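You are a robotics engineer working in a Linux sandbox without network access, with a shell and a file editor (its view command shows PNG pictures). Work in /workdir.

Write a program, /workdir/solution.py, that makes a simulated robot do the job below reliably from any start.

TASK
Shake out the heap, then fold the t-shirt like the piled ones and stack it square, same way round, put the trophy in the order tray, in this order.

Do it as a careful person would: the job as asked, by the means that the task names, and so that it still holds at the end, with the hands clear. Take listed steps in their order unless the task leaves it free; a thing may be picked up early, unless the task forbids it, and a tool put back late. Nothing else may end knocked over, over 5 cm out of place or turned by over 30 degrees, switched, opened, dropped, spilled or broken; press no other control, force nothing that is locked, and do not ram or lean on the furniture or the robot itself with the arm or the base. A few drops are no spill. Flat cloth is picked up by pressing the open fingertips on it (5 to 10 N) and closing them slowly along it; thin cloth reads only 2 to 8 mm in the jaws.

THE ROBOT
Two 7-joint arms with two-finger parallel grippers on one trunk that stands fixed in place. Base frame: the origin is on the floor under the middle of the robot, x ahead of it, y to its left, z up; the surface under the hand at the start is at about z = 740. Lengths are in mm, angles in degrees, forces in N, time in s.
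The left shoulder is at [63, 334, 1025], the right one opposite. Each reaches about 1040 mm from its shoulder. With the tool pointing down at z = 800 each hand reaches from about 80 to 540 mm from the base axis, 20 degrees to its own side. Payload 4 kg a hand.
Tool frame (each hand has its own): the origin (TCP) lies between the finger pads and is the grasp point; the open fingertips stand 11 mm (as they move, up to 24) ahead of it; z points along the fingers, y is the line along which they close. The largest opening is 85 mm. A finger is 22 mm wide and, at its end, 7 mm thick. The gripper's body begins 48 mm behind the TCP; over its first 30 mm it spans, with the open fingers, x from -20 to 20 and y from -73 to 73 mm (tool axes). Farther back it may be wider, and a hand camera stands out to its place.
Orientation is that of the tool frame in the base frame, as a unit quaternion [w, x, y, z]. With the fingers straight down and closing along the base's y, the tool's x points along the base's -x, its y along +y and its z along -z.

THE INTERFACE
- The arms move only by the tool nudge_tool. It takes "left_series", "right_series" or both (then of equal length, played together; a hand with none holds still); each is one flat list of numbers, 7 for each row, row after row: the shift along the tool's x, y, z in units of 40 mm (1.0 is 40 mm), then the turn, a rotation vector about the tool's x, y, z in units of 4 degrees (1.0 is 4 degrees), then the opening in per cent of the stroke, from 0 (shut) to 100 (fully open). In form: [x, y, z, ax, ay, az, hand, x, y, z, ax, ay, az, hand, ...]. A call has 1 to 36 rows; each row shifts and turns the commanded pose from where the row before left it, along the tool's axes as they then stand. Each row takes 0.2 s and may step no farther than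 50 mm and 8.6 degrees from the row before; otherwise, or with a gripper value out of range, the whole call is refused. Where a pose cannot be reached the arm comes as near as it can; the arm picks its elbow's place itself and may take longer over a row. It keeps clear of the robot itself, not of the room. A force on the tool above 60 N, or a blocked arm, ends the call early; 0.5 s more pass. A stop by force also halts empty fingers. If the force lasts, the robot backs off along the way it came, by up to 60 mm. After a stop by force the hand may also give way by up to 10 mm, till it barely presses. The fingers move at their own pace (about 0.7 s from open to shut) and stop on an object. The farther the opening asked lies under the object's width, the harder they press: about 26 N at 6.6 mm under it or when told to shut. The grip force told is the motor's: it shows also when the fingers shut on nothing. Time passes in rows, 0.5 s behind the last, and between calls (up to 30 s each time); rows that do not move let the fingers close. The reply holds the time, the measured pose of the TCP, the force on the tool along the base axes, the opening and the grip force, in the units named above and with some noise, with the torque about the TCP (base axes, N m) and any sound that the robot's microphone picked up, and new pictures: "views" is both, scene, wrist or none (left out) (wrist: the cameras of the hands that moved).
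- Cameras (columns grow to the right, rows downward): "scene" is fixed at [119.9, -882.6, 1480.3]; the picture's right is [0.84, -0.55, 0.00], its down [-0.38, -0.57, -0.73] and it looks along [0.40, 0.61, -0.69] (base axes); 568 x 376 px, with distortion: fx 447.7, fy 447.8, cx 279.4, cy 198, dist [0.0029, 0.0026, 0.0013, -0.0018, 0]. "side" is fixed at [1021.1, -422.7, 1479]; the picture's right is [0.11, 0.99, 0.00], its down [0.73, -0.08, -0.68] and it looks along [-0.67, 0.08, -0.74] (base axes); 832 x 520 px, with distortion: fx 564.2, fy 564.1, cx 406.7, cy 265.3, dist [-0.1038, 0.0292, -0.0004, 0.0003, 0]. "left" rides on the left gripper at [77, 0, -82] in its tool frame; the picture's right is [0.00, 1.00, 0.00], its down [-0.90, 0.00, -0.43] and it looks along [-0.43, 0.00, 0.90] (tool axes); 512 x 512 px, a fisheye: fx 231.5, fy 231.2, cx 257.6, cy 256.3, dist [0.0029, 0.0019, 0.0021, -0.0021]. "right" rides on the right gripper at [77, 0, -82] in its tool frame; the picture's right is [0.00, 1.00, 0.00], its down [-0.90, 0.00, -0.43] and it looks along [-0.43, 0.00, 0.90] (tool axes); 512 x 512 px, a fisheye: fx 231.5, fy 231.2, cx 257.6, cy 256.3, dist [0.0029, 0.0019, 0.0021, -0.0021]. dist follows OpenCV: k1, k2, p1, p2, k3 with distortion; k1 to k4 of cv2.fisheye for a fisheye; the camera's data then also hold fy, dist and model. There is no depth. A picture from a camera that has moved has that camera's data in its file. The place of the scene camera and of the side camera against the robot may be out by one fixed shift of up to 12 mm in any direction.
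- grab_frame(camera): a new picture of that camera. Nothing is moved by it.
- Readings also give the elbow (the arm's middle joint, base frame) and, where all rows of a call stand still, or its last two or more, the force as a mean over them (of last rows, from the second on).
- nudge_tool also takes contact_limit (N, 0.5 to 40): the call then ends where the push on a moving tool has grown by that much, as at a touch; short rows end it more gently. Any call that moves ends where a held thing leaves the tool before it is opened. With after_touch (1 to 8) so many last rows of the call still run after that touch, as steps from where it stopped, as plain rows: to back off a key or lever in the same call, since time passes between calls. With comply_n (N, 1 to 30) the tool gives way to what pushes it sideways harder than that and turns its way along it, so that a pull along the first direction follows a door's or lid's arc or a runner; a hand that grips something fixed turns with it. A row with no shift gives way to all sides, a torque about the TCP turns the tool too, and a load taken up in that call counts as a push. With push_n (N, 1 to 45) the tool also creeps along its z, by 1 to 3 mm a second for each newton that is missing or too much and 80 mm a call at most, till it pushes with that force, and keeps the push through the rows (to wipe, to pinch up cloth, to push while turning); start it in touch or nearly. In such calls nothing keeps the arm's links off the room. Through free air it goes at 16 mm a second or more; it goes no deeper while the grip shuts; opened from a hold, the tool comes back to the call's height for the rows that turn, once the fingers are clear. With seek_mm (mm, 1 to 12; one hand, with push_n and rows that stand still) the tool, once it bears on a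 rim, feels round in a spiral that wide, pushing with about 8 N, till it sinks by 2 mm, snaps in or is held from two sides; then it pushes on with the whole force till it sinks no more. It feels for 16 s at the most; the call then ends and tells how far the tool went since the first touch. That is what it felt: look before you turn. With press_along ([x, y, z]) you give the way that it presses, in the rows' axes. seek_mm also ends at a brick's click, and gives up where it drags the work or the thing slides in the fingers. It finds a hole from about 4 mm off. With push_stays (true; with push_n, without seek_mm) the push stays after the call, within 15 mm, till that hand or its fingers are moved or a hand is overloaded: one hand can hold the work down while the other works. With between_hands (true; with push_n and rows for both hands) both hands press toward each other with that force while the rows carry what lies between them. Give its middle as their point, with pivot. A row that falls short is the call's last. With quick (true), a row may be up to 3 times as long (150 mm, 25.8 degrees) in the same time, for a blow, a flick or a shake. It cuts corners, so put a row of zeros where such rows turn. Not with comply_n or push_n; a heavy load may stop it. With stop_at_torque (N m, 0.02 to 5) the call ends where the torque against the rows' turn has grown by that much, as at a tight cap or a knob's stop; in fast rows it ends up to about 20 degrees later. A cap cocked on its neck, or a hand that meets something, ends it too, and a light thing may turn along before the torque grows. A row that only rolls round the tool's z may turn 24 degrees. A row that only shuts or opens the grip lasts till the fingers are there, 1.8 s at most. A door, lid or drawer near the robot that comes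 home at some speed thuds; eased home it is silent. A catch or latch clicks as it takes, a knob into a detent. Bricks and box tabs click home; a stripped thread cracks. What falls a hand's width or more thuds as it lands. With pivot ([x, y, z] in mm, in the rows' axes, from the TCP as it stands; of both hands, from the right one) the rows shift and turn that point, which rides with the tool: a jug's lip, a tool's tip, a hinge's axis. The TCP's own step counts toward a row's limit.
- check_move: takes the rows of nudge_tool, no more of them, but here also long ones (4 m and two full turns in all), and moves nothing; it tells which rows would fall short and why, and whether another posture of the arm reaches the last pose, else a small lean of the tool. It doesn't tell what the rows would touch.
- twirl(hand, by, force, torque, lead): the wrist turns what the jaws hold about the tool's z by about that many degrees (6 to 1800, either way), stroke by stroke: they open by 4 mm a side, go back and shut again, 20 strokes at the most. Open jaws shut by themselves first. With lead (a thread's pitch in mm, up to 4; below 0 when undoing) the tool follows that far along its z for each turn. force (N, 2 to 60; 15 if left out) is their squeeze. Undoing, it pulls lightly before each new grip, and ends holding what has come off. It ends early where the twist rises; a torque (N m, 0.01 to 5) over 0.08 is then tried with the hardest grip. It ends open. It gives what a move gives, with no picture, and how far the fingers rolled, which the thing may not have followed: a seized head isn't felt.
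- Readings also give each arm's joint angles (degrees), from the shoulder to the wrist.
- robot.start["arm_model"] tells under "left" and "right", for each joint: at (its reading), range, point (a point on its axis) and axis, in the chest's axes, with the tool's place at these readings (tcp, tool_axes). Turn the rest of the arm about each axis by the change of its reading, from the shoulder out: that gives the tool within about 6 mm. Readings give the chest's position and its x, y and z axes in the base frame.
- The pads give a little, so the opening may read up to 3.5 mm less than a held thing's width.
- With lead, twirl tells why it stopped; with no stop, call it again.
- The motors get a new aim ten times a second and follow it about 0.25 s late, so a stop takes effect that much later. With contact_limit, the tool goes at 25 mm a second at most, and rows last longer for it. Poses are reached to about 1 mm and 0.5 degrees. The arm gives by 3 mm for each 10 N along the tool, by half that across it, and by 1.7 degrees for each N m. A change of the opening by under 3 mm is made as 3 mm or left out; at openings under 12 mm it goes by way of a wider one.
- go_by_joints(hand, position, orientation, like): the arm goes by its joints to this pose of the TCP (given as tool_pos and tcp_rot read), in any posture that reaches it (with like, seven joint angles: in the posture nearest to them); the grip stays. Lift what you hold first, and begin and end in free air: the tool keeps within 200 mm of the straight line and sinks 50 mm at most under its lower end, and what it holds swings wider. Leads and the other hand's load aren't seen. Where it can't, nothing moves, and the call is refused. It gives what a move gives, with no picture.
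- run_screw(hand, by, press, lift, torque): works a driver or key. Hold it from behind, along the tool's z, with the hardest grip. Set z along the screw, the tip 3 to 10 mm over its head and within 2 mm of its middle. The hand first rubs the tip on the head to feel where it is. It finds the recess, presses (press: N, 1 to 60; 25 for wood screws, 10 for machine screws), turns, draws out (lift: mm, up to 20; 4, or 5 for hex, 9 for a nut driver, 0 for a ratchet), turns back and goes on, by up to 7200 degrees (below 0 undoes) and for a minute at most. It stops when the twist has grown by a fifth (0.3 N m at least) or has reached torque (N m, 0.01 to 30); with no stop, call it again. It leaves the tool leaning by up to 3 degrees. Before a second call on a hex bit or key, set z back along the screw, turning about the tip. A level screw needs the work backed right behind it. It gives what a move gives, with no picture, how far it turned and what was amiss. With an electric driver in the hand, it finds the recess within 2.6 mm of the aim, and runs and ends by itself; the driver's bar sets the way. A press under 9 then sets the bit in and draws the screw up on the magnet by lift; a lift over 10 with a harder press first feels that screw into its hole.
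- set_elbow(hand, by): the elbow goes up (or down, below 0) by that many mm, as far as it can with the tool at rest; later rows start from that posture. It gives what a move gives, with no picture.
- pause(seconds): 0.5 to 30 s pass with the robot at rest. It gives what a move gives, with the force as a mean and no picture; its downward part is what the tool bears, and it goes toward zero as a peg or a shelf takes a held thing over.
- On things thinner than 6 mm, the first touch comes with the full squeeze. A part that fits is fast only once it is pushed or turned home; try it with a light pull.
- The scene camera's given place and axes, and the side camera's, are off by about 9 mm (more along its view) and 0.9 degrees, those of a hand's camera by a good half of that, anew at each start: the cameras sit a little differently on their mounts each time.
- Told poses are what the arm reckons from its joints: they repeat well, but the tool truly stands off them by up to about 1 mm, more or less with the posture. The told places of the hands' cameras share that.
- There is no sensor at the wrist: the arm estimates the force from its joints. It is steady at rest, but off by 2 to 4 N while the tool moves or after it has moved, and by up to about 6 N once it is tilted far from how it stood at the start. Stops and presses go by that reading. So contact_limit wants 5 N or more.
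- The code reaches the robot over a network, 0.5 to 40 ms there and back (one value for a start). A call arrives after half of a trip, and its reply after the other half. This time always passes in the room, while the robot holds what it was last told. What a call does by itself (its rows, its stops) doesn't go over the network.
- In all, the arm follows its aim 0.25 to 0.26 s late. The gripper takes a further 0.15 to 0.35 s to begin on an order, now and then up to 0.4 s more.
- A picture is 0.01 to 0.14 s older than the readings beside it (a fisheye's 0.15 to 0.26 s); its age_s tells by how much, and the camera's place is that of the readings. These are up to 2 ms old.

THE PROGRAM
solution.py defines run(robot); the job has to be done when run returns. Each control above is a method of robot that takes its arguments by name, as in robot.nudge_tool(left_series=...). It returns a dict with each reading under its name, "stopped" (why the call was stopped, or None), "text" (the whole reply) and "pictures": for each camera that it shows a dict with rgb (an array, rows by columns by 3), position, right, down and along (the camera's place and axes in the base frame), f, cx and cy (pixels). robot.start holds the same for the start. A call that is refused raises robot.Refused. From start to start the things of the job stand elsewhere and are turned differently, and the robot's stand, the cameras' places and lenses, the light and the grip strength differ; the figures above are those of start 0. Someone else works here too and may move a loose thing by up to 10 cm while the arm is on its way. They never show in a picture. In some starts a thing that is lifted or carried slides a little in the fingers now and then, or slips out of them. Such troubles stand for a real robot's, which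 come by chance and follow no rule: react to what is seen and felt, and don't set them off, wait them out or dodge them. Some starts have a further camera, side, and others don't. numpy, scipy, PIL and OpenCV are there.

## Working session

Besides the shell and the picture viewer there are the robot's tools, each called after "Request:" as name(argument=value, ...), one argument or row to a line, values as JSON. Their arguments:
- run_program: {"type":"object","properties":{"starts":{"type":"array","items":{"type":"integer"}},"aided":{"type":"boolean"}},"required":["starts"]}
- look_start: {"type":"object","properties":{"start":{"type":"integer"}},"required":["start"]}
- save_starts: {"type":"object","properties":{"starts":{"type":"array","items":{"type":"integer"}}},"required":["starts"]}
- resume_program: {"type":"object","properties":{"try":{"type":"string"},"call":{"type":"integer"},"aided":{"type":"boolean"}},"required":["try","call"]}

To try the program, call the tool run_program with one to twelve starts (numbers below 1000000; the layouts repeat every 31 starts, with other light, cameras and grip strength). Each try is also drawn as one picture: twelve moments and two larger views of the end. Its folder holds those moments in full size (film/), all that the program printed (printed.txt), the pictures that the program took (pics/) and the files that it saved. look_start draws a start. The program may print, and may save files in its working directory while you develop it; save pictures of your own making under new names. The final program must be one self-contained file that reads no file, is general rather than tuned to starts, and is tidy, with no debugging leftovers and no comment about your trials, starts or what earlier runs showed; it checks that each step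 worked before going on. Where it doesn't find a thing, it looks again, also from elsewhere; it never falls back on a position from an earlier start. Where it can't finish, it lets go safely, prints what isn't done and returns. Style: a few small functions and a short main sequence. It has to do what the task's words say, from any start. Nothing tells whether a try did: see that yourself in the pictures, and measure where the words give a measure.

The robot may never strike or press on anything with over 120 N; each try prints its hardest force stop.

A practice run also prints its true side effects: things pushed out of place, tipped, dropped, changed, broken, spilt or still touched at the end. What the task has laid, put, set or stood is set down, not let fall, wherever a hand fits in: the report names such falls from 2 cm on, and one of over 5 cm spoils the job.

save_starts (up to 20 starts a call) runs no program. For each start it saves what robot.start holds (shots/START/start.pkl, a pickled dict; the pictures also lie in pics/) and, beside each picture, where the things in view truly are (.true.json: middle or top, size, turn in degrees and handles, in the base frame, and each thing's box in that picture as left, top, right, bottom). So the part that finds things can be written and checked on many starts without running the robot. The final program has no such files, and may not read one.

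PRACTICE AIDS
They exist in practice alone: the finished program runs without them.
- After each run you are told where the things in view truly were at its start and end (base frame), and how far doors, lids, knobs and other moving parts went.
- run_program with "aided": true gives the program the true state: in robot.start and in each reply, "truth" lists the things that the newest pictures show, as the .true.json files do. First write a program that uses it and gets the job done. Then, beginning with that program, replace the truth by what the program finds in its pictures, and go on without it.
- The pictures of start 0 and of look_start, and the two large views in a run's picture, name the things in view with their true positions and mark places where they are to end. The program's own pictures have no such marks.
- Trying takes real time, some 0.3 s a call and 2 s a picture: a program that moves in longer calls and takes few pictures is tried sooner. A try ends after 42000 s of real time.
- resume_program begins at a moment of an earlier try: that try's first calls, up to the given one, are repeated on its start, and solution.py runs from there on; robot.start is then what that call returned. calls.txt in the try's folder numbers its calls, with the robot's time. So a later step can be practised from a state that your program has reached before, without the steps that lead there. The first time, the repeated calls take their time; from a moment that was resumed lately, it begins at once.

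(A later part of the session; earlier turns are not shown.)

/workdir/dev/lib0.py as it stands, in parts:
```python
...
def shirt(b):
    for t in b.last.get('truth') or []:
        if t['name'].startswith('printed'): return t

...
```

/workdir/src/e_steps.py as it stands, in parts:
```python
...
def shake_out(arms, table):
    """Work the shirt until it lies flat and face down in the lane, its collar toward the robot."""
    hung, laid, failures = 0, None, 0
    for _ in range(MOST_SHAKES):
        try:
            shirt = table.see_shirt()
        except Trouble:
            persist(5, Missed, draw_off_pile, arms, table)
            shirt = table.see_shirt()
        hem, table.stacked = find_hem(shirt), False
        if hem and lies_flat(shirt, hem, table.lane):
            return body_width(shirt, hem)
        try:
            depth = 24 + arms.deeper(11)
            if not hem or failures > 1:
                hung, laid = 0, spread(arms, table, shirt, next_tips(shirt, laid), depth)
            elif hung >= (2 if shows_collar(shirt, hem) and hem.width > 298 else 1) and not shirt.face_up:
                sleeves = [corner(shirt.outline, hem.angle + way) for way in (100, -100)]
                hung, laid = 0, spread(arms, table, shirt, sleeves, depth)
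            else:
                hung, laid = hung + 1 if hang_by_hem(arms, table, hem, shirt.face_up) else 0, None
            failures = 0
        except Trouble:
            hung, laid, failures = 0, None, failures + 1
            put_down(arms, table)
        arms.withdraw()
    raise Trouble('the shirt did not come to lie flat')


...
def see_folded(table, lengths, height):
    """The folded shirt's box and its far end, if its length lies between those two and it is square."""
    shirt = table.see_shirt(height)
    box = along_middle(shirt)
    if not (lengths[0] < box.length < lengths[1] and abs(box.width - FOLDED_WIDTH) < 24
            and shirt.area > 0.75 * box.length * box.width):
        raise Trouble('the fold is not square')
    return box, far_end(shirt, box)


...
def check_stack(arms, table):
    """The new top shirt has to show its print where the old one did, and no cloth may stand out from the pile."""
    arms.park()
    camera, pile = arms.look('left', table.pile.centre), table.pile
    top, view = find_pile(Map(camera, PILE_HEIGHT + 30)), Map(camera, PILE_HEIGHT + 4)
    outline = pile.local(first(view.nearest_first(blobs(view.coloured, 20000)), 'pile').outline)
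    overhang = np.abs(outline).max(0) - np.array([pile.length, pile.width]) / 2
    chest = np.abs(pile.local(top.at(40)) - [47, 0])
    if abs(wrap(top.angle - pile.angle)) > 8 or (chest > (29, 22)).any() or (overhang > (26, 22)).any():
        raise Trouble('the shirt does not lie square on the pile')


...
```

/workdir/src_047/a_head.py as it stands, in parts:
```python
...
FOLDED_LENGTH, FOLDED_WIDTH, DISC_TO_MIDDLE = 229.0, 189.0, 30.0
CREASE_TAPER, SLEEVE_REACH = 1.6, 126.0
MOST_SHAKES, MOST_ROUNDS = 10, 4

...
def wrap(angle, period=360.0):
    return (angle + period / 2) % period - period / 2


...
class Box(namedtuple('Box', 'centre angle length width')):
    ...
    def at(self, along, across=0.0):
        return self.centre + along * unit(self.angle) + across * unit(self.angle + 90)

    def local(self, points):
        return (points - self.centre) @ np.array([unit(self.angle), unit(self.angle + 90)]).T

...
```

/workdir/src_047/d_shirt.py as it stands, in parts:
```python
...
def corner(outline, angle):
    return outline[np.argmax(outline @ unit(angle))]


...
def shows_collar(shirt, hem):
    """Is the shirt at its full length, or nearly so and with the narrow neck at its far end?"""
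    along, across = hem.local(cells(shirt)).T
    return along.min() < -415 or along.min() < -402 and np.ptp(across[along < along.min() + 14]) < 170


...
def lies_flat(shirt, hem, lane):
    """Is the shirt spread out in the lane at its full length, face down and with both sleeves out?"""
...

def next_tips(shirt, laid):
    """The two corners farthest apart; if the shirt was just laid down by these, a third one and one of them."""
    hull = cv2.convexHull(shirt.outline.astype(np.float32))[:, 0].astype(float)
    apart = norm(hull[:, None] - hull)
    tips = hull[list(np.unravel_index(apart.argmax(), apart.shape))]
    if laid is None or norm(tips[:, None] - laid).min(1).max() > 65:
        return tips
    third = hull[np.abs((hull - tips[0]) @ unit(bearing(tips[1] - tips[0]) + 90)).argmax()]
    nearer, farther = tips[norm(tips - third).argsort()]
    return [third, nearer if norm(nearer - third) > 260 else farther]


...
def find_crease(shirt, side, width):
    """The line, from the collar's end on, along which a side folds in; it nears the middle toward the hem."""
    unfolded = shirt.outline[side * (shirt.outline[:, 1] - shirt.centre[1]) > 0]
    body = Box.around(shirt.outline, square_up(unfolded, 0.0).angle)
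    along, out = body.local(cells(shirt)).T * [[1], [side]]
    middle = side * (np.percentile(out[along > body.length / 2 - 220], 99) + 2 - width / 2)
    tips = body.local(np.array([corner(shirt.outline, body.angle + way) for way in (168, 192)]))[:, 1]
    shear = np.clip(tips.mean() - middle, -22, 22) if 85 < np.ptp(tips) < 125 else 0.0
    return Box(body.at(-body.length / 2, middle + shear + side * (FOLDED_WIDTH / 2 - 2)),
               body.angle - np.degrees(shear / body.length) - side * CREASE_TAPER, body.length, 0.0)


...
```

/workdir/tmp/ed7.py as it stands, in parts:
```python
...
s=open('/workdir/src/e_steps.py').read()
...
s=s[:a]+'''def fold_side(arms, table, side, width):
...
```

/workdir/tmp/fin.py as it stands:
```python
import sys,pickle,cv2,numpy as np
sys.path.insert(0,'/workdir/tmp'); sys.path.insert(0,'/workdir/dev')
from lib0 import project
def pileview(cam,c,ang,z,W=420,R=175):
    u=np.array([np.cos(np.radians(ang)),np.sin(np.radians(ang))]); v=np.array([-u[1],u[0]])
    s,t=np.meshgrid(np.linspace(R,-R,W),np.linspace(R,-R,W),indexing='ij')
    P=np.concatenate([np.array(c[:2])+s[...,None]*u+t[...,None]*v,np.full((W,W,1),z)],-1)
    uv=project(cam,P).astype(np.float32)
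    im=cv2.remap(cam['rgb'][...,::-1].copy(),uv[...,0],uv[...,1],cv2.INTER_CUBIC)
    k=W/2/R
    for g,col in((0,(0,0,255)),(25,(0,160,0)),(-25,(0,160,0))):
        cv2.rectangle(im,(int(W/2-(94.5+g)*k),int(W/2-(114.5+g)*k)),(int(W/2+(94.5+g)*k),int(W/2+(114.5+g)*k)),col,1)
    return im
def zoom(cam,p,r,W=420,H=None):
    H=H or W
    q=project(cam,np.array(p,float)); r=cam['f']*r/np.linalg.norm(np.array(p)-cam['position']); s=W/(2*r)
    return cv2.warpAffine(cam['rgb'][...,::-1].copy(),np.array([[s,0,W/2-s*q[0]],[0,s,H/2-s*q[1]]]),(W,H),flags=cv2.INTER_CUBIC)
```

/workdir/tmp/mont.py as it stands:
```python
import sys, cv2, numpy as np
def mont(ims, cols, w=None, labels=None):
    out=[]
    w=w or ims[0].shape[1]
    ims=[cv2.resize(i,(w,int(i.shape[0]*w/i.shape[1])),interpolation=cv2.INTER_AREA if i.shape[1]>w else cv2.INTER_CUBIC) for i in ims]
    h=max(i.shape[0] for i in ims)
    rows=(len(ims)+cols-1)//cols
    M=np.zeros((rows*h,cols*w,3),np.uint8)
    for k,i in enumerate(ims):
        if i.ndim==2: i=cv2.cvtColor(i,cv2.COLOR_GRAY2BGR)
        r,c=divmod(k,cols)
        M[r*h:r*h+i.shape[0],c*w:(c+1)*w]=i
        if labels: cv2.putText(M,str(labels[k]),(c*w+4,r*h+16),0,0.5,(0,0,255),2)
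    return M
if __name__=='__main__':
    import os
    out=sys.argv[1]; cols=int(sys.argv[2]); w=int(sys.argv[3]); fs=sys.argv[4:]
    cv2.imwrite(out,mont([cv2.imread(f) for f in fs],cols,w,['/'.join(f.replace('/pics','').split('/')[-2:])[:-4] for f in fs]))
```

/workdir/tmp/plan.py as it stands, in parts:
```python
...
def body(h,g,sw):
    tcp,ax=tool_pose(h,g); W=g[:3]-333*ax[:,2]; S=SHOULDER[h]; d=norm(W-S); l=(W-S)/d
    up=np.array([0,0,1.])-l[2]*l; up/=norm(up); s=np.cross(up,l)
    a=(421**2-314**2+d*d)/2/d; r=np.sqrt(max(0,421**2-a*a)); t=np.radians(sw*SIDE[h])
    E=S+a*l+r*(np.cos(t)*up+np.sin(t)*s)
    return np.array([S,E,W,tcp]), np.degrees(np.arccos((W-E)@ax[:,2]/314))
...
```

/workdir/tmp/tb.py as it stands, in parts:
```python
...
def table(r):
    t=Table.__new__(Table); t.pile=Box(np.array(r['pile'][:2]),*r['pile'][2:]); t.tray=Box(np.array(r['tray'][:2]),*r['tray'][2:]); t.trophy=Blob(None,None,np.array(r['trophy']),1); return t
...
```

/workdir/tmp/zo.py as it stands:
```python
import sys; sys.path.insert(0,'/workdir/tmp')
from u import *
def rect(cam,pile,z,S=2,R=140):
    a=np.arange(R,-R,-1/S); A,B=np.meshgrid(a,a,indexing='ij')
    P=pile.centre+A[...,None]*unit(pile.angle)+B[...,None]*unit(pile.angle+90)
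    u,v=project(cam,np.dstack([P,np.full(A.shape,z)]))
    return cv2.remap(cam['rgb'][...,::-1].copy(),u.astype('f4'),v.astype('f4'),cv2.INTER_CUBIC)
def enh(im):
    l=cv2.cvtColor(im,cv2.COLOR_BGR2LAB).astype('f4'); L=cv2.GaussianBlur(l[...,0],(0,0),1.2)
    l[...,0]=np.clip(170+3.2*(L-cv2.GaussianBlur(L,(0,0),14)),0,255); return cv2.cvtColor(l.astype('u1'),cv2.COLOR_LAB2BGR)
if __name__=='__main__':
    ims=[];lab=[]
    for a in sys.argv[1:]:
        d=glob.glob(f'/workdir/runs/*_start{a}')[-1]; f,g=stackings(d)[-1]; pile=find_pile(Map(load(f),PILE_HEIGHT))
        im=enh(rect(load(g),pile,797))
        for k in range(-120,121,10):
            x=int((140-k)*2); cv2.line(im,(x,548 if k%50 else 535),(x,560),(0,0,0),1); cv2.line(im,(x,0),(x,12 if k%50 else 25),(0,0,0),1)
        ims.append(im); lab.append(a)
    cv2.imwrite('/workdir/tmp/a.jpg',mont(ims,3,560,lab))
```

View /workdir/tmp/a.jpg

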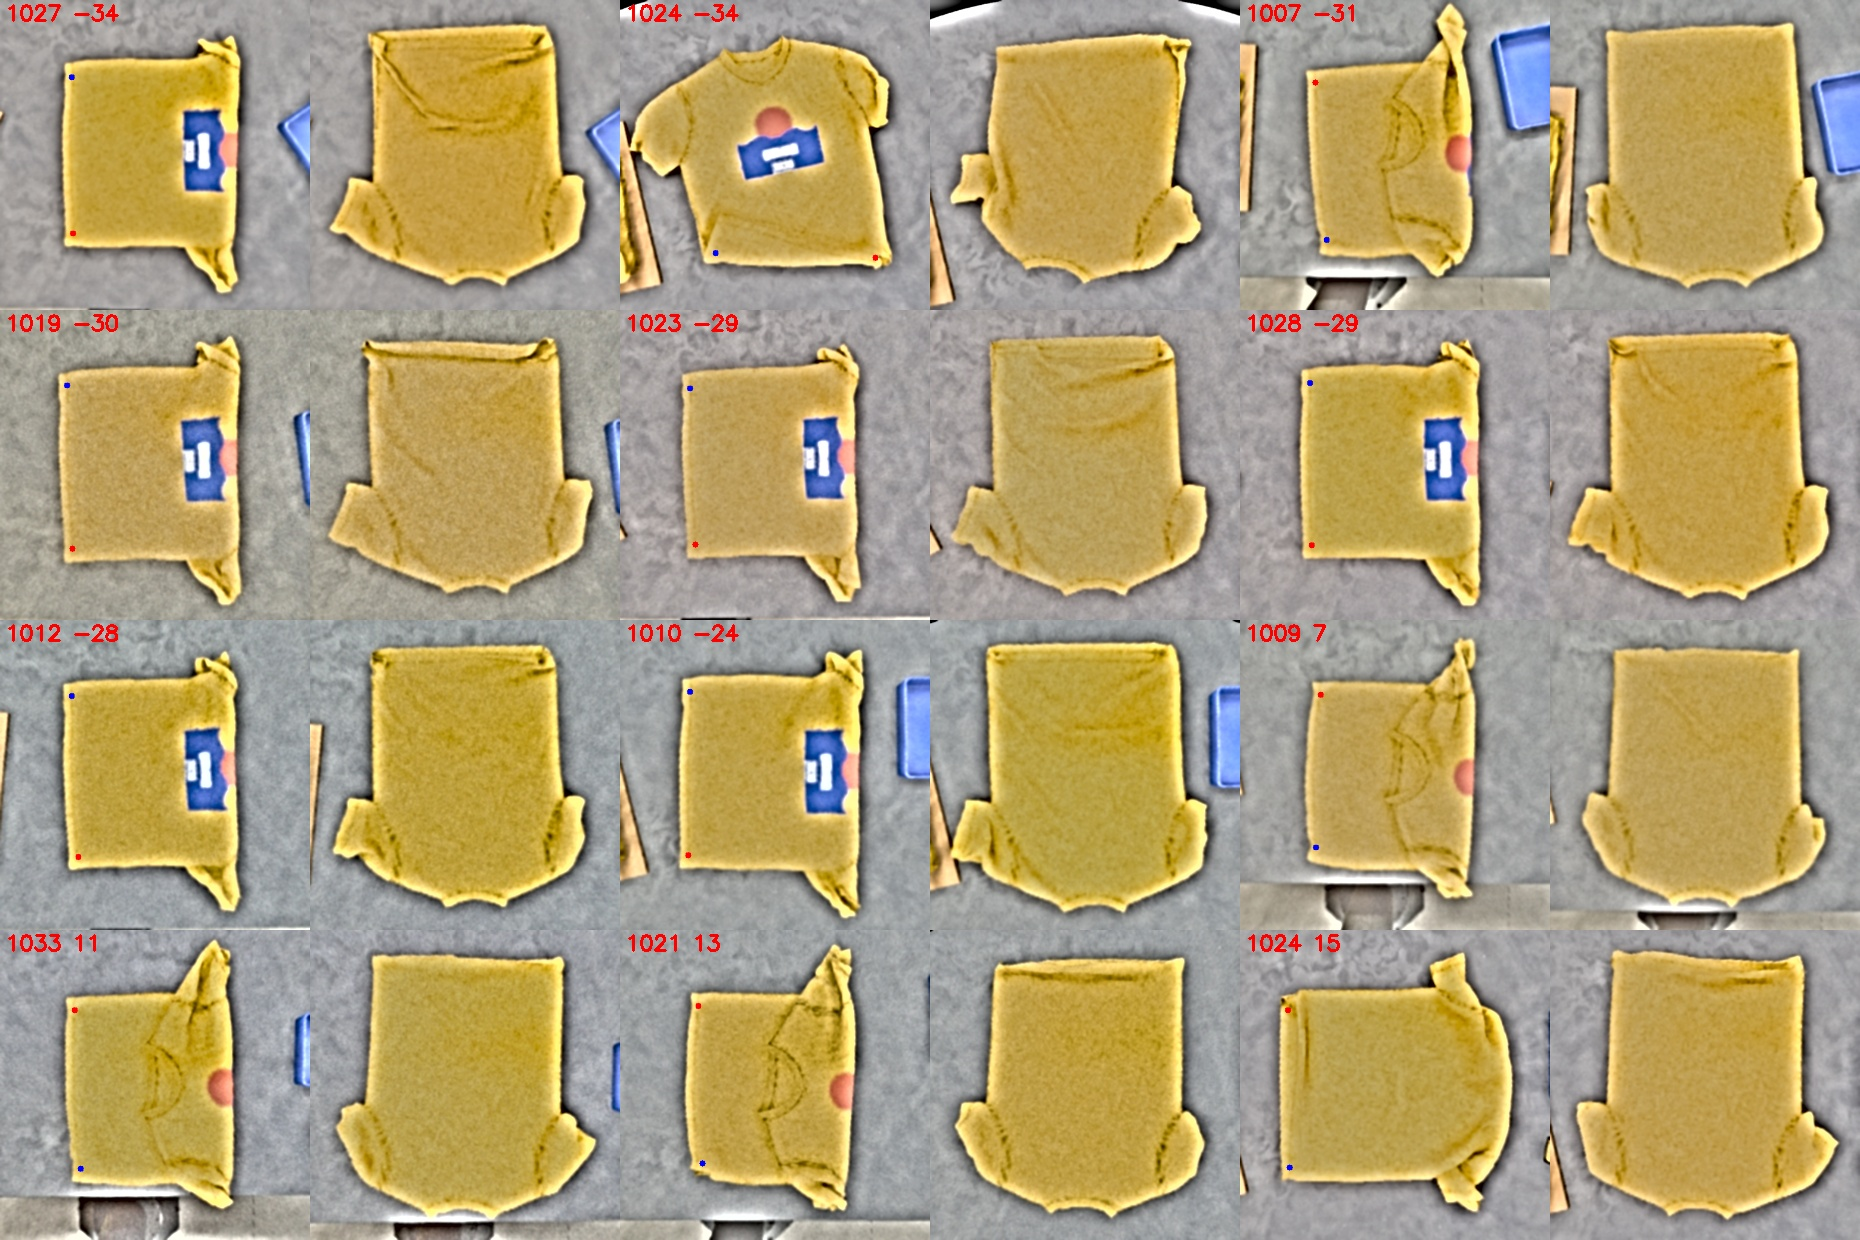

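```bash
cd /workdir && cp solution.py tmp/solution_047.py && python3 - <<'E'
import re,glob
def sub(old,new):
    hits=[f for f in glob.glob('src/[a-e]_*.py') if old in open(f).read()]
    assert len(hits)==1,(old,hits); s=open(hits[0]).read(); assert s.count(old)==1; open(hits[0],'w').write(s.replace(old,new))
sub('''def next_tips(shirt, laid):''','''def collar_tips(shirt, angle):
    return np.array([corner(shirt.outline, angle + way) for way in (168, 192)])


def lies_straight(shirt, hem):
    return abs(collar_tips(shirt, 0.0)[:, 1].mean() - hem.centre[1]) < 24


def next_tips(shirt, laid):''')
sub('''body.local(np.array([corner(shirt.outline, body.angle + way) for way in (168, 192)]))[:, 1]''','''body.local(collar_tips(shirt, body.angle))[:, 1]''')
sub('''        if hem and lies_flat(shirt, hem, table.lane):''','''        if hem and lies_flat(shirt, hem, table.lane) and (lies_straight(shirt, hem) or hung > 1):''')
sub('''            elif hung >= (2 if shows_collar(shirt, hem) and hem.width > 298 else 1) and not shirt.face_up:''',
    '''            elif hung >= (2 if flat or shows_collar(shirt, hem) and hem.width > 298 else 1) and not shirt.face_up:''')
sub('''        if hem and lies_flat(shirt, hem, table.lane) and (lies_straight(shirt, hem) or hung > 1):''',
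    '''        flat = hem and lies_flat(shirt, hem, table.lane)
        if flat and (lies_straight(shirt, hem) or hung > 1):''')
sub('''abs(box.width - FOLDED_WIDTH) < 24''','''-32 < box.width - FOLDED_WIDTH < 24''')
sub('''    """The new top shirt has to show its print where the old one did, and no cloth may stand out from the pile."""''',
    '''    """The new top shirt has to show its print and collar where the old one did, and no cloth may stand out."""''')
sub('''    chest = np.abs(pile.local(top.at(40)) - [47, 0])
    if abs(wrap(top.angle - pile.angle)) > 8 or (chest > (29, 22)).any() or (overhang > (26, 22)).any():''',
'''    chest, collar = np.abs(pile.local(top.at(40)) - [47, 0]), abs(pile.local(top.at(150))[1])
    if abs(wrap(top.angle - pile.angle)) > 8 or (chest > (29, 22)).any() or collar > 25 or (overhang > (26, 18)).any():''')
sub('MOST_SHAKES, MOST_ROUNDS = 10, 4','MOST_SHAKES, MOST_ROUNDS = 10, 5')
E
./mk.sh src/a_head.py src/b_arms.py src/c_see.py src/d_shirt.py src/e_steps.py && diff tmp/solution_047.py solution.py; python3 -c "import solution"; awk 'length>120' solution.py
```

```text
17c17
< MOST_SHAKES, MOST_ROUNDS = 10, 4
---
> MOST_SHAKES, MOST_ROUNDS = 10, 5
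491a492,499
> def collar_tips(shirt, angle):
>     return np.array([corner(shirt.outline, angle + way) for way in (168, 192)])
> 
> 
> def lies_straight(shirt, hem):
>     return abs(collar_tips(shirt, 0.0)[:, 1].mean() - hem.centre[1]) < 24
> 
> 
516c524
<     tips = body.local(np.array([corner(shirt.outline, body.angle + way) for way in (168, 192)]))[:, 1]
---
>     tips = body.local(collar_tips(shirt, body.angle))[:, 1]
717c725,726
<         if hem and lies_flat(shirt, hem, table.lane):
---
>         flat = hem and lies_flat(shirt, hem, table.lane)
>         if flat and (lies_straight(shirt, hem) or hung > 1):
723c732
<             elif hung >= (2 if shows_collar(shirt, hem) and hem.width > 298 else 1) and not shirt.face_up:
---
>             elif hung >= (2 if flat or shows_collar(shirt, hem) and hem.width > 298 else 1) and not shirt.face_up:
806c815
<     if not (lengths[0] < box.length < lengths[1] and abs(box.width - FOLDED_WIDTH) < 24
---
>     if not (lengths[0] < box.length < lengths[1] and -32 < box.width - FOLDED_WIDTH < 24
861c870
<     """The new top shirt has to show its print where the old one did, and no cloth may stand out from the pile."""
---
>     """The new top shirt has to show its print and collar where the old one did, and no cloth may stand out."""
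867,868c876,877
<     chest = np.abs(pile.local(top.at(40)) - [47, 0])
<     if abs(wrap(top.angle - pile.angle)) > 8 or (chest > (29, 22)).any() or (overhang > (26, 22)).any():
---
>     chest, collar = np.abs(pile.local(top.at(40)) - [47, 0]), abs(pile.local(top.at(150))[1])
>     if abs(wrap(top.angle - pile.angle)) > 8 or (chest > (29, 22)).any() or collar > 25 or (overhang > (26, 18)).any():
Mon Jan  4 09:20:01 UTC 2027
```

Request:
run_program(
  starts=[1012,1013,1019,1023,1027,1028,1036,1037,1038,1039,1040,1041],
)

```text
start 1012: the program ran to its end; ended at 477 s after 199 calls; force stops 0; side effects: none; picture: runs/049_start1012/film.png
truly, at the start (base frame, mm): printed yellow t-shirt middle [513.0, -131.0, 772.0], its own corners (two of the hem, then the upper outer ends) [[434.0, -135.0, 741.0], [506.0, -126.0, 741.0], [562.0, -229.0, 741.0], [458.0, -54.0, 741.0]], the middle of its top edge [597.0, -153.0, 745.0], 21% lying open; trophy middle [380.0, -567.0, 785.0], turned 168.0 degrees; order tray top [574.0, -487.0, 744.0], turned -119.0 degrees; order tray middle [574.0, -487.0, 755.0], turned -119.0 degrees
truly, at the end (base frame, mm): printed yellow t-shirt middle [503.0, 252.0, 802.0], its own corners (two of the hem, then the upper outer ends) [[616.0, 294.0, 791.0], [582.0, 216.0, 799.0], [512.0, 200.0, 808.0], [552.0, 243.0, 795.0]], the middle of its top edge [616.0, 251.0, 789.0], 27% lying open; trophy middle [573.0, -489.0, 789.0], turned 168.0 degrees; order tray top [574.0, -487.0, 744.0], turned -119.0 degrees; order tray middle [574.0, -487.0, 755.0], turned -119.0 degrees; folded yellow t-shirt middle [508.0, 253.0, 777.0], turned -94.0 degrees; folded yellow t-shirt middle [518.0, 240.0, 756.0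], turned -97.0 degrees; shirt board middle [515.0, 249.0, 743.0], turned -96.0 degrees

start 1013: the program ran to its end; ended at 495 s after 208 calls; force stops 0; side effects: none; picture: runs/049_start1013/film.png
truly, at the start (base frame, mm): printed yellow t-shirt middle [463.0, -131.0, 772.0], its own corners (two of the hem, then the upper outer ends) [[384.0, -135.0, 741.0], [456.0, -126.0, 741.0], [512.0, -229.0, 741.0], [408.0, -54.0, 741.0]], the middle of its top edge [547.0, -153.0, 745.0], 21% lying open; trophy middle [400.0, -490.0, 785.0], turned 30.0 degrees; order tray top [573.0, -462.0, 744.0], turned -90.0 degrees; order tray middle [573.0, -462.0, 755.0], turned -90.0 degrees; folded yellow t-shirt middle [460.0, 147.0, 777.0], turned -97.0 degrees; folded yellow t-shirt middle [469.0, 131.0, 756.0], turned -100.0 degrees; shirt board middle [467.0, 142.0, 743.0], turned -99.0 degrees
truly, at the end (base frame, mm): printed yellow t-shirt middle [455.0, 148.0, 802.0], its own corners (two of the hem, then the upper outer ends) [[545.0, 159.0, 791.0], [528.0, 110.0, 800.0], [456.0, 95.0, 803.0], [516.0, 146.0, 797.0]], the middle of its top edge [576.0, 132.0, 788.0], 27% lying open; trophy middle [568.0, -462.0, 789.0], turned 30.0 degrees; order tray top [573.0, -462.0, 744.0], turned -90.0 degrees; order tray middle [573.0, -462.0, 755.0], turned -90.0 degrees

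start 1019: the program ran to its end; ended at 483 s after 205 calls; force stops 0; side effects: none; picture: runs/049_start1019/film.png
truly, at the start (base frame, mm): printed yellow t-shirt middle [513.0, -81.0, 772.0], its own corners (two of the hem, then the upper outer ends) [[434.0, -85.0, 741.0], [506.0, -76.0, 741.0], [562.0, -179.0, 741.0], [458.0, -4.0, 741.0]], the middle of its top edge [597.0, -103.0, 745.0], 21% lying open; trophy middle [365.0, -468.0, 785.0], turned 145.0 degrees; order tray top [552.0, -419.0, 744.0], turned -81.0 degrees; order tray middle [552.0, -419.0, 755.0], turned -81.0 degrees
truly, at the end (base frame, mm): printed yellow t-shirt middle [496.0, 354.0, 801.0], its own corners (two of the hem, then the upper outer ends) [[591.0, 384.0, 792.0], [565.0, 327.0, 792.0], [531.0, 288.0, 810.0], [546.0, 354.0, 801.0]], the middle of its top edge [608.0, 371.0, 783.0], 27% lying open; trophy middle [545.0, -417.0, 789.0], turned 145.0 degrees; order tray top [552.0, -419.0, 744.0], turned -81.0 degrees; folded yellow t-shirt middle [493.0, 353.0, 777.0], turned -87.0 degrees; order tray middle [552.0, -419.0, 755.0], turned -81.0 degrees; folded yellow t-shirt middle [505.0, 347.0, 756.0], turned -90.0 degrees; shirt board middle [500.0, 350.0, 743.0], turned -89.0 degrees

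start 1023: the program ran to its end; ended at 475 s after 196 calls; force stops 0; side effects: none; picture: runs/049_start1023/film.png
truly, at the start (base frame, mm): printed yellow t-shirt middle [513.0, -181.0, 772.0], its own corners (two of the hem, then the upper outer ends) [[434.0, -185.0, 741.0], [506.0, -176.0, 741.0], [562.0, -279.0, 741.0], [458.0, -104.0, 741.0]], the middle of its top edge [597.0, -203.0, 745.0], 21% lying open; trophy middle [333.0, -581.0, 785.0], turned -84.0 degrees; order tray top [598.0, -602.0, 744.0], turned -64.0 degrees; order tray middle [598.0, -602.0, 755.0], turned -64.0 degrees; folded yellow t-shirt middle [479.0, 208.0, 777.0], turned -61.0 degrees; folded yellow t-shirt middle [491.0, 202.0, 756.0], turned -64.0 degrees; shirt board middle [486.0, 208.0, 743.0], turned -62.0 degrees
truly, at the end (base frame, mm): printed yellow t-shirt middle [476.0, 204.0, 800.0], its own corners (two of the hem, then the upper outer ends) [[524.0, 325.0, 792.0], [567.0, 234.0, 799.0], [529.0, 159.0, 799.0], [513.0, 204.0, 804.0]], the middle of its top edge [583.0, 251.0, 789.0], 30% lying open; trophy middle [598.0, -603.0, 789.0], turned -85.0 degrees; order tray top [598.0, -602.0, 744.0], turned -64.0 degrees; order tray middle [598.0, -602.0, 755.0], turned -64.0 degrees; folded yellow t-shirt middle [478.0, 208.0, 777.0], turned -61.0 degrees; folded yellow t-shirt middle [491.0, 202.0, 756.0], turned -64.0 degrees; shirt board middle [486.0, 208.0, 743.0], turned -62.0 degrees

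start 1027: the program ran to its end; ended at 474 s after 200 calls; force stops 0; side effects: none; picture: runs/049_start1027/film.png
truly, at the start (base frame, mm): printed yellow t-shirt middle [513.0, -81.0, 772.0], its own corners (two of the hem, then the upper outer ends) [[434.0, -85.0, 741.0], [506.0, -76.0, 741.0], [562.0, -179.0, 741.0], [458.0, -4.0, 741.0]], the middle of its top edge [597.0, -103.0, 745.0], 21% lying open; trophy middle [334.0, -435.0, 785.0], turned 117.0 degrees; order tray top [561.0, -417.0, 744.0], turned -55.0 degrees; order tray middle [561.0, -417.0, 755.0], turned -55.0 degrees
truly, at the end (base frame, mm): printed yellow t-shirt middle [526.0, 309.0, 802.0], its own corners (two of the hem, then the upper outer ends) [[635.0, 291.0, 790.0], [578.0, 233.0, 792.0], [521.0, 284.0, 805.0], [567.0, 271.0, 802.0]], the middle of its top edge [628.0, 261.0, 790.0], 27% lying open; trophy middle [560.0, -415.0, 789.0], turned 117.0 degrees; order tray top [561.0, -417.0, 744.0], turned -55.0 degrees; order tray middle [561.0, -417.0, 755.0], turned -55.0 degrees; folded yellow t-shirt middle [530.0, 307.0, 777.0], turned -115.0 degrees; folded yellow t-shirt middle [534.0, 301.0, 756.0], turned -118.0 degrees; shirt board middle [535.0, 301.0, 743.0], turned -117.0 degrees

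start 1028: the program ran to its end; ended at 471 s after 199 calls; force stops 0; side effects: none; picture: runs/049_start1028/film.png
truly, at the start (base frame, mm): printed yellow t-shirt middle [463.0, -131.0, 772.0], its own corners (two of the hem, then the upper outer ends) [[384.0, -135.0, 741.0], [456.0, -126.0, 741.0], [512.0, -229.0, 741.0], [408.0, -54.0, 741.0]], the middle of its top edge [547.0, -153.0, 745.0], 21% lying open; trophy middle [386.0, -457.0, 785.0], turned 131.0 degrees; order tray top [550.0, -462.0, 744.0], turned -90.0 degrees; order tray middle [550.0, -462.0, 755.0], turned -90.0 degrees; folded yellow t-shirt middle [408.0, 283.0, 777.0], turned -103.0 degrees; folded yellow t-shirt middle [415.0, 271.0, 756.0], turned -105.0 degrees
truly, at the end (base frame, mm): printed yellow t-shirt middle [401.0, 287.0, 803.0], its own corners (two of the hem, then the upper outer ends) [[482.0, 297.0, 808.0], [471.0, 252.0, 811.0], [396.0, 251.0, 806.0], [437.0, 267.0, 804.0]], the middle of its top edge [517.0, 269.0, 789.0], 28% lying open; trophy middle [544.0, -462.0, 789.0], turned 131.0 degrees; order tray top [550.0, -462.0, 744.0], turned -90.0 degrees; order tray middle [550.0, -462.0, 755.0], turned -90.0 degrees; folded yellow t-shirt middle [408.0, 283.0, 777.0], turned -103.0 degrees; folded yellow t-shirt middle [415.0, 271.0, 756.0], turned -105.0 degrees; shirt board middle [413.0, 278.0, 743.0], turned -104.0 degrees

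start 1036: the program ran to its end; ended at 496 s after 208 calls; force stops 0; side effects: none; picture: runs/049_start1036/film.png
truly, at the start (base frame, mm): printed yellow t-shirt middle [507.0, -149.0, 772.0], its own corners (two of the hem, then the upper outer ends) [[586.0, -145.0, 741.0], [514.0, -154.0, 741.0], [458.0, -51.0, 741.0], [562.0, -226.0, 741.0]], the middle of its top edge [423.0, -127.0, 745.0], 20% lying open; trophy middle [416.0, -472.0, 785.0], turned -49.0 degrees; order tray top [557.0, -493.0, 744.0], turned -109.0 degrees; folded yellow t-shirt middle [448.0, 181.0, 777.0], turned -103.0 degrees; folded yellow t-shirt middle [456.0, 168.0, 756.0], turned -105.0 degrees; shirt board middle [454.0, 176.0, 743.0], turned -104.0 degrees; order tray middle [557.0, -493.0, 755.0], turned -109.0 degrees
truly, at the end (base frame, mm): printed yellow t-shirt middle [439.0, 179.0, 801.0], its own corners (two of the hem, then the upper outer ends) [[547.0, 213.0, 794.0], [519.0, 132.0, 796.0], [460.0, 119.0, 806.0], [449.0, 187.0, 794.0]], the middle of its top edge [548.0, 150.0, 789.0], 27% lying open; trophy middle [553.0, -494.0, 789.0], turned -49.0 degrees; order tray top [557.0, -493.0, 744.0], turned -109.0 degrees; order tray middle [557.0, -493.0, 755.0], turned -109.0 degrees; folded yellow t-shirt middle [448.0, 181.0, 777.0], turned -103.0 degrees

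start 1037: the program ran to its end; ended at 492 s after 210 calls; force stops 0; side effects: none; picture: runs/049_start1037/film.png
truly, at the start (base frame, mm): printed yellow t-shirt middle [557.0, -49.0, 772.0], its own corners (two of the hem, then the upper outer ends) [[636.0, -45.0, 741.0], [564.0, -54.0, 741.0], [508.0, 49.0, 741.0], [612.0, -126.0, 741.0]], the middle of its top edge [473.0, -27.0, 745.0], 20% lying open; trophy middle [418.0, -440.0, 785.0], turned 142.0 degrees; order tray top [679.0, -368.0, 744.0], turned -118.0 degrees; folded yellow t-shirt middle [521.0, 317.0, 777.0], turned -61.0 degrees; order tray middle [679.0, -368.0, 755.0], turned -118.0 degrees; folded yellow t-shirt middle [533.0, 311.0, 756.0], turned -63.0 degrees
truly, at the end (base frame, mm): printed yellow t-shirt middle [514.0, 313.0, 801.0], its own corners (two of the hem, then the upper outer ends) [[565.0, 396.0, 795.0], [616.0, 332.0, 793.0], [563.0, 265.0, 799.0], [516.0, 328.0, 799.0]], the middle of its top edge [610.0, 373.0, 789.0], 27% lying open; trophy middle [678.0, -371.0, 789.0], turned 141.0 degrees; order tray top [679.0, -368.0, 744.0], turned -118.0 degrees; order tray middle [679.0, -368.0, 755.0], turned -118.0 degrees; folded yellow t-shirt middle [521.0, 317.0, 777.0], turned -61.0 degrees; folded yellow t-shirt middle [533.0, 311.0, 756.0], turned -63.0 degrees; shirt board middle [529.0, 317.0, 743.0], turned -62.0 degrees

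start 1038: the program ran to its end; ended at 538 s after 225 calls; force stops 0; side effects: none; picture: runs/049_start1038/film.png
truly, at the start (base frame, mm): printed yellow t-shirt middle [738.0, 430.0, 772.0], its own corners (two of the hem, then the upper outer ends) [[734.0, 351.0, 741.0], [734.0, 424.0, 741.0], [841.0, 469.0, 741.0], [656.0, 383.0, 741.0]], the middle of its top edge [769.0, 511.0, 745.0], 21% lying open; trophy middle [427.0, -486.0, 785.0], turned -155.0 degrees; order tray top [605.0, -408.0, 744.0], turned -79.0 degrees; folded yellow t-shirt middle [519.0, 175.0, 777.0], turned -91.0 degrees; folded yellow t-shirt middle [530.0, 165.0, 756.0], turned -93.0 degrees; order tray middle [605.0, -408.0, 755.0], turned -79.0 degrees; shirt board middle [526.0, 172.0, 743.0], turned -92.0 degrees
truly, at the end (base frame, mm): printed yellow t-shirt middle [508.0, 179.0, 802.0], its own corners (two of the hem, then the upper outer ends) [[605.0, 228.0, 794.0], [605.0, 172.0, 796.0], [540.0, 143.0, 797.0], [531.0, 204.0, 795.0]], the middle of its top edge [615.0, 184.0, 791.0], 25% lying open; trophy middle [605.0, -409.0, 789.0], turned -155.0 degrees; order tray top [605.0, -408.0, 744.0], turned -79.0 degrees; order tray middle [605.0, -408.0, 755.0], turned -79.0 degrees; folded yellow t-shirt middle [519.0, 175.0, 777.0], turned -91.0 degrees

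start 1039: the program ran to its end; ended at 468 s after 200 calls; force stops 0; side effects: none; picture: runs/049_start1039/film.png
truly, at the start (base frame, mm): printed yellow t-shirt middle [557.0, -149.0, 772.0], its own corners (two of the hem, then the upper outer ends) [[636.0, -145.0, 741.0], [564.0, -154.0, 741.0], [508.0, -51.0, 741.0], [612.0, -226.0, 741.0]], the middle of its top edge [473.0, -127.0, 745.0], 20% lying open; trophy middle [444.0, -519.0, 785.0], turned 162.0 degrees; order tray top [604.0, -468.0, 744.0], turned -66.0 degrees; folded yellow t-shirt middle [505.0, 162.0, 777.0], turned -95.0 degrees; folded yellow t-shirt middle [514.0, 149.0, 756.0], turned -98.0 degrees; shirt board middle [511.0, 158.0, 743.0], turned -97.0 degrees; order tray middle [604.0, -468.0, 755.0], turned -66.0 degrees
truly, at the end (base frame, mm): printed yellow t-shirt middle [501.0, 161.0, 802.0], its own corners (two of the hem, then the upper outer ends) [[614.0, 219.0, 795.0], [599.0, 114.0, 793.0], [489.0, 112.0, 809.0], [522.0, 189.0, 804.0]], the middle of its top edge [607.0, 132.0, 789.0], 27% lying open; trophy middle [599.0, -469.0, 789.0], turned 162.0 degrees; order tray top [604.0, -468.0, 744.0], turned -66.0 degrees; order tray middle [604.0, -468.0, 755.0], turned -66.0 degrees

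start 1040: the program ran to its end; ended at 486 s after 210 calls; force stops 0; side effects: none; picture: runs/049_start1040/film.png
truly, at the start (base frame, mm): printed yellow t-shirt middle [557.0, -149.0, 772.0], its own corners (two of the hem, then the upper outer ends) [[636.0, -145.0, 741.0], [564.0, -154.0, 741.0], [508.0, -51.0, 741.0], [612.0, -226.0, 741.0]], the middle of its top edge [473.0, -127.0, 745.0], 20% lying open; trophy middle [401.0, -468.0, 785.0], turned 12.0 degrees; order tray top [679.0, -524.0, 744.0], turned -80.0 degrees; order tray middle [679.0, -524.0, 755.0], turned -80.0 degrees
truly, at the end (base frame, mm): printed yellow t-shirt middle [571.0, 313.0, 802.0], its own corners (two of the hem, then the upper outer ends) [[643.0, 372.0, 792.0], [667.0, 306.0, 792.0], [603.0, 263.0, 799.0], [575.0, 358.0, 801.0]], the middle of its top edge [684.0, 347.0, 789.0], 26% lying open; trophy middle [679.0, -525.0, 789.0], turned 12.0 degrees; order tray top [679.0, -524.0, 744.0], turned -80.0 degrees; order tray middle [679.0, -524.0, 755.0], turned -80.0 degrees; folded yellow t-shirt middle [578.0, 311.0, 777.0], turned -76.0 degrees; folded yellow t-shirt middle [592.0, 312.0, 756.0], turned -78.0 degrees; shirt board middle [586.0, 309.0, 743.0], turned -77.0 degrees

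start 1041: the program ran to its end; ended at 1049 s after 427 calls; force stops 0; side effects: none; picture: runs/049_start1041/film.png
truly, at the start (base frame, mm): printed yellow t-shirt middle [513.0, -31.0, 772.0], its own corners (two of the hem, then the upper outer ends) [[434.0, -35.0, 741.0], [506.0, -26.0, 741.0], [562.0, -129.0, 741.0], [458.0, 46.0, 741.0]], the middle of its top edge [597.0, -53.0, 745.0], 21% lying open; trophy middle [463.0, -437.0, 785.0], turned -3.0 degrees; order tray top [614.0, -374.0, 744.0], turned -89.0 degrees; order tray middle [614.0, -374.0, 755.0], turned -89.0 degrees; folded yellow t-shirt middle [475.0, 236.0, 777.0], turned -74.0 degrees; folded yellow t-shirt middle [488.0, 237.0, 756.0], turned -77.0 degrees; shirt board middle [482.0, 235.0, 743.0], turned -75.0 degrees
truly, at the end (base frame, mm): printed yellow t-shirt middle [467.0, 239.0, 801.0], its own corners (two of the hem, then the upper outer ends) [[548.0, 308.0, 794.0], [571.0, 232.0, 796.0], [499.0, 211.0, 805.0], [464.0, 300.0, 796.0]], the middle of its top edge [578.0, 277.0, 791.0], 29% lying open; trophy middle [613.0, -374.0, 789.0], turned -4.0 degrees; order tray top [614.0, -374.0, 744.0], turned -89.0 degrees; order tray middle [614.0, -374.0, 755.0], turned -89.0 degrees; folded yellow t-shirt middle [475.0, 236.0, 777.0], turned -74.0 degrees; folded yellow t-shirt middle [488.0, 237.0, 756.0], turned -77.0 degrees; shirt board middle [482.0, 235.0, 743.0], turned -75.0 degrees
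Trying again: the shirt does not lie square on the pile
```

```bash
cd /workdir && cp -r src src_049 && python3 tmp/shear.py 049 && python3 tmp/sil.py 049 | tail -12 && python3 tmp/u.py 049 5 380 all
```

```text
1012 hemang   1.5 neck-hem  -18 sides  0.2  2.8 strip  3.1 w 190 pack  4.1 l 227 slant   6 pile   -4 sh [110. -75.] relay 1 | chest [4. 5.] a -0.2 out   2   5 w 195
1013 hemang   2.2 neck-hem  -25 sides -0.7  0.8 strip  3.2 w 175 pack  2.0 l 223 slant   5 pile   -7 sh [ 83. -91.] relay 1 | chest [ 6. 10.] a  1.5 out   2   4 w 190
1019 hemang   1.8 neck-hem  -11 sides  0.6  0.0 strip  1.3 w 201 pack -0.1 l 224 slant  16 pile    3 sh [ 98. -67.] relay 1 | chest [16.  9.] a  0.5 out   6   5 w 196
1023 hemang   0.0 neck-hem  -21 sides -0.0  1.4 strip  1.2 w 191 pack  1.4 l 215 slant   5 pile   30 sh [ 91. -91.] relay 1 | chest [ -1. -11.] a -1.2 out   5   2 w 205
1027 hemang   3.2 neck-hem  -22 sides  0.4  1.4 strip  1.8 w 193 pack  1.7 l 215 slant  10 pile  -25 sh [104.  nan] relay 1 | chest [2. 2.] a -4.7 out   4   6 w 189
1028 hemang   1.1 neck-hem   -8 sides -1.9  1.4 strip  1.7 w 200 pack  1.3 l 226 slant   9 pile  -12 sh [ 97. -78.] relay 1 | chest [10. 10.] a  2.5 out   7   1 w 191
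1036 hemang   1.1 neck-hem   -5 sides -1.5  1.1 strip  2.4 w 180 pack  5.4 l 227 slant  -5 pile  -12 sh [  90. -103.] relay 1 | chest [  3. -11.] a  0.3 out   2   5 w 193
1037 hemang   0.4 neck-hem   -8 sides -1.0  2.2 strip  2.2 w 184 pack  3.3 l 222 slant  -1 pile   30 sh [ 96. -87.] relay 1 | chest [ 5. -2.] a  0.0 out   8   2 w 186
1038 hemang   0.0 neck-hem   -9 sides -0.6  1.8 strip  3.8 w 185 pack  5.7 l 224 slant  -4 pile   -0 sh [100. -74.] relay 1 | chest [1. 2.] a  4.5 out  10   4 w 197
1039 hemang   2.2 neck-hem  -12 sides -0.2  0.9 strip  0.4 w 180 pack  2.9 l 222 slant   1 pile   -5 sh [ 98. -97.] relay 1 | chest [  4. -15.] a -4.2 out   4   4 w 197
1040 hemang   2.5 neck-hem   -6 sides  0.3  1.7 strip  4.6 w 172 pack  7.5 l 221 slant  -1 pile   15 sh [ 82. -88.] relay 1 | chest [9. 3.] a  2.8 out   7   6 w 188
1041 hemang  -1.4 neck-hem    2 sides -3.2 -0.1 strip -0.2 w 196 pack -1.3 l 225 slant  13 pile   17 sh [ 95. -80.] relay 1 | chest [ 5. 15.] a  2.2 out   7   5 w 203
1041 hemang   2.1 neck-hem  -15 sides  1.9  0.5 strip  4.3 w 180 pack  6.8 l 217 slant   0 pile   17 sh [ 95. -88.] relay 0 | chest [-3. 12.] a  4.3 out   6   1 w 199
1012     left max   97 med   95 fold   89 out   2 | right max   98 med   93 fold   90 out   5 | width 195
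1013     left max   92 med   90 fold   90 out   2 | right max   98 med   94 fold   90 out   4 | width 190
1019     left max  100 med   94 fold   61 out   6 | right max   96 med   91 fold   90 out   5 | width 196
1023     left max  103 med   98 fold   88 out   5 | right max  102 med  100 fold   95 out   2 | width 205
1027     left max   94 med   90 fold   61 out   4 | right max   95 med   89 fold   80 out   6 | width 189
1028     left max   97 med   90 fold   89 out   7 | right max   94 med   93 fold   90 out   1 | width 191
1036     left max   91 med   89 fold   84 out   2 | right max  102 med   97 fold   94 out   5 | width 193
1037     left max   96 med   88 fold   81 out   8 | right max   90 med   88 fold   86 out   2 | width 186
1038     left max  101 med   91 fold   84 out  10 | right max   96 med   92 fold   87 out   4 | width 197
1039     left max   95 med   91 fold   84 out   4 | right max  102 med   98 fold   88 out   4 | width 197
1040     left max   95 med   88 fold   79 out   7 | right max   93 med   87 fold   84 out   6 | width 188
1041     left max   99 med   93 fold   72 out   6 | right max  100 med   99 fold   97 out   1 | width 199
1012 0 209_left.png chest [4. 5.] a -0.2 sil [-120. -105.] [132. 103.]
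1013 0 219_left.png chest [ 6. 10.] a 1.5 sil [-122. -106.] [134.  98.]
1019 0 215_left.png chest [16.  9.] a 0.5 sil [-122. -107.] [134. 108.]
1023 0 206_left.png chest [ -1. -11.] a -1.2 sil [-121. -106.] [133. 108.]
1027 0 210_left.png chest [2. 2.] a -4.7 sil [-117. -102.] [127. 101.]
1028 0 208_left.png chest [10. 10.] a 2.5 sil [-120. -106.] [133. 103.]
1036 0 219_left.png chest [  3. -11.] a 0.3 sil [-122. -108.] [136.  97.]
1037 0 220_left.png chest [ 5. -2.] a 0.0 sil [-120. -105.] [132. 102.]
1038 0 238_left.png chest [1. 2.] a 4.5 sil [-122. -106.] [135. 106.]
1039 0 209_left.png chest [  4. -15.] a -4.2 sil [-122. -107.] [135. 100.]
1040 0 220_left.png chest [9. 3.] a 2.8 sil [-119. -105.] [132. 100.]
1041 0 218_left.png chest [ 5. 15.] a 2.2 sil [-121. -105.] [132. 113.]
1041 1 452_left.png chest [-3. 12.] a 4.3 sil [-120. -106.] [133. 105.]
```

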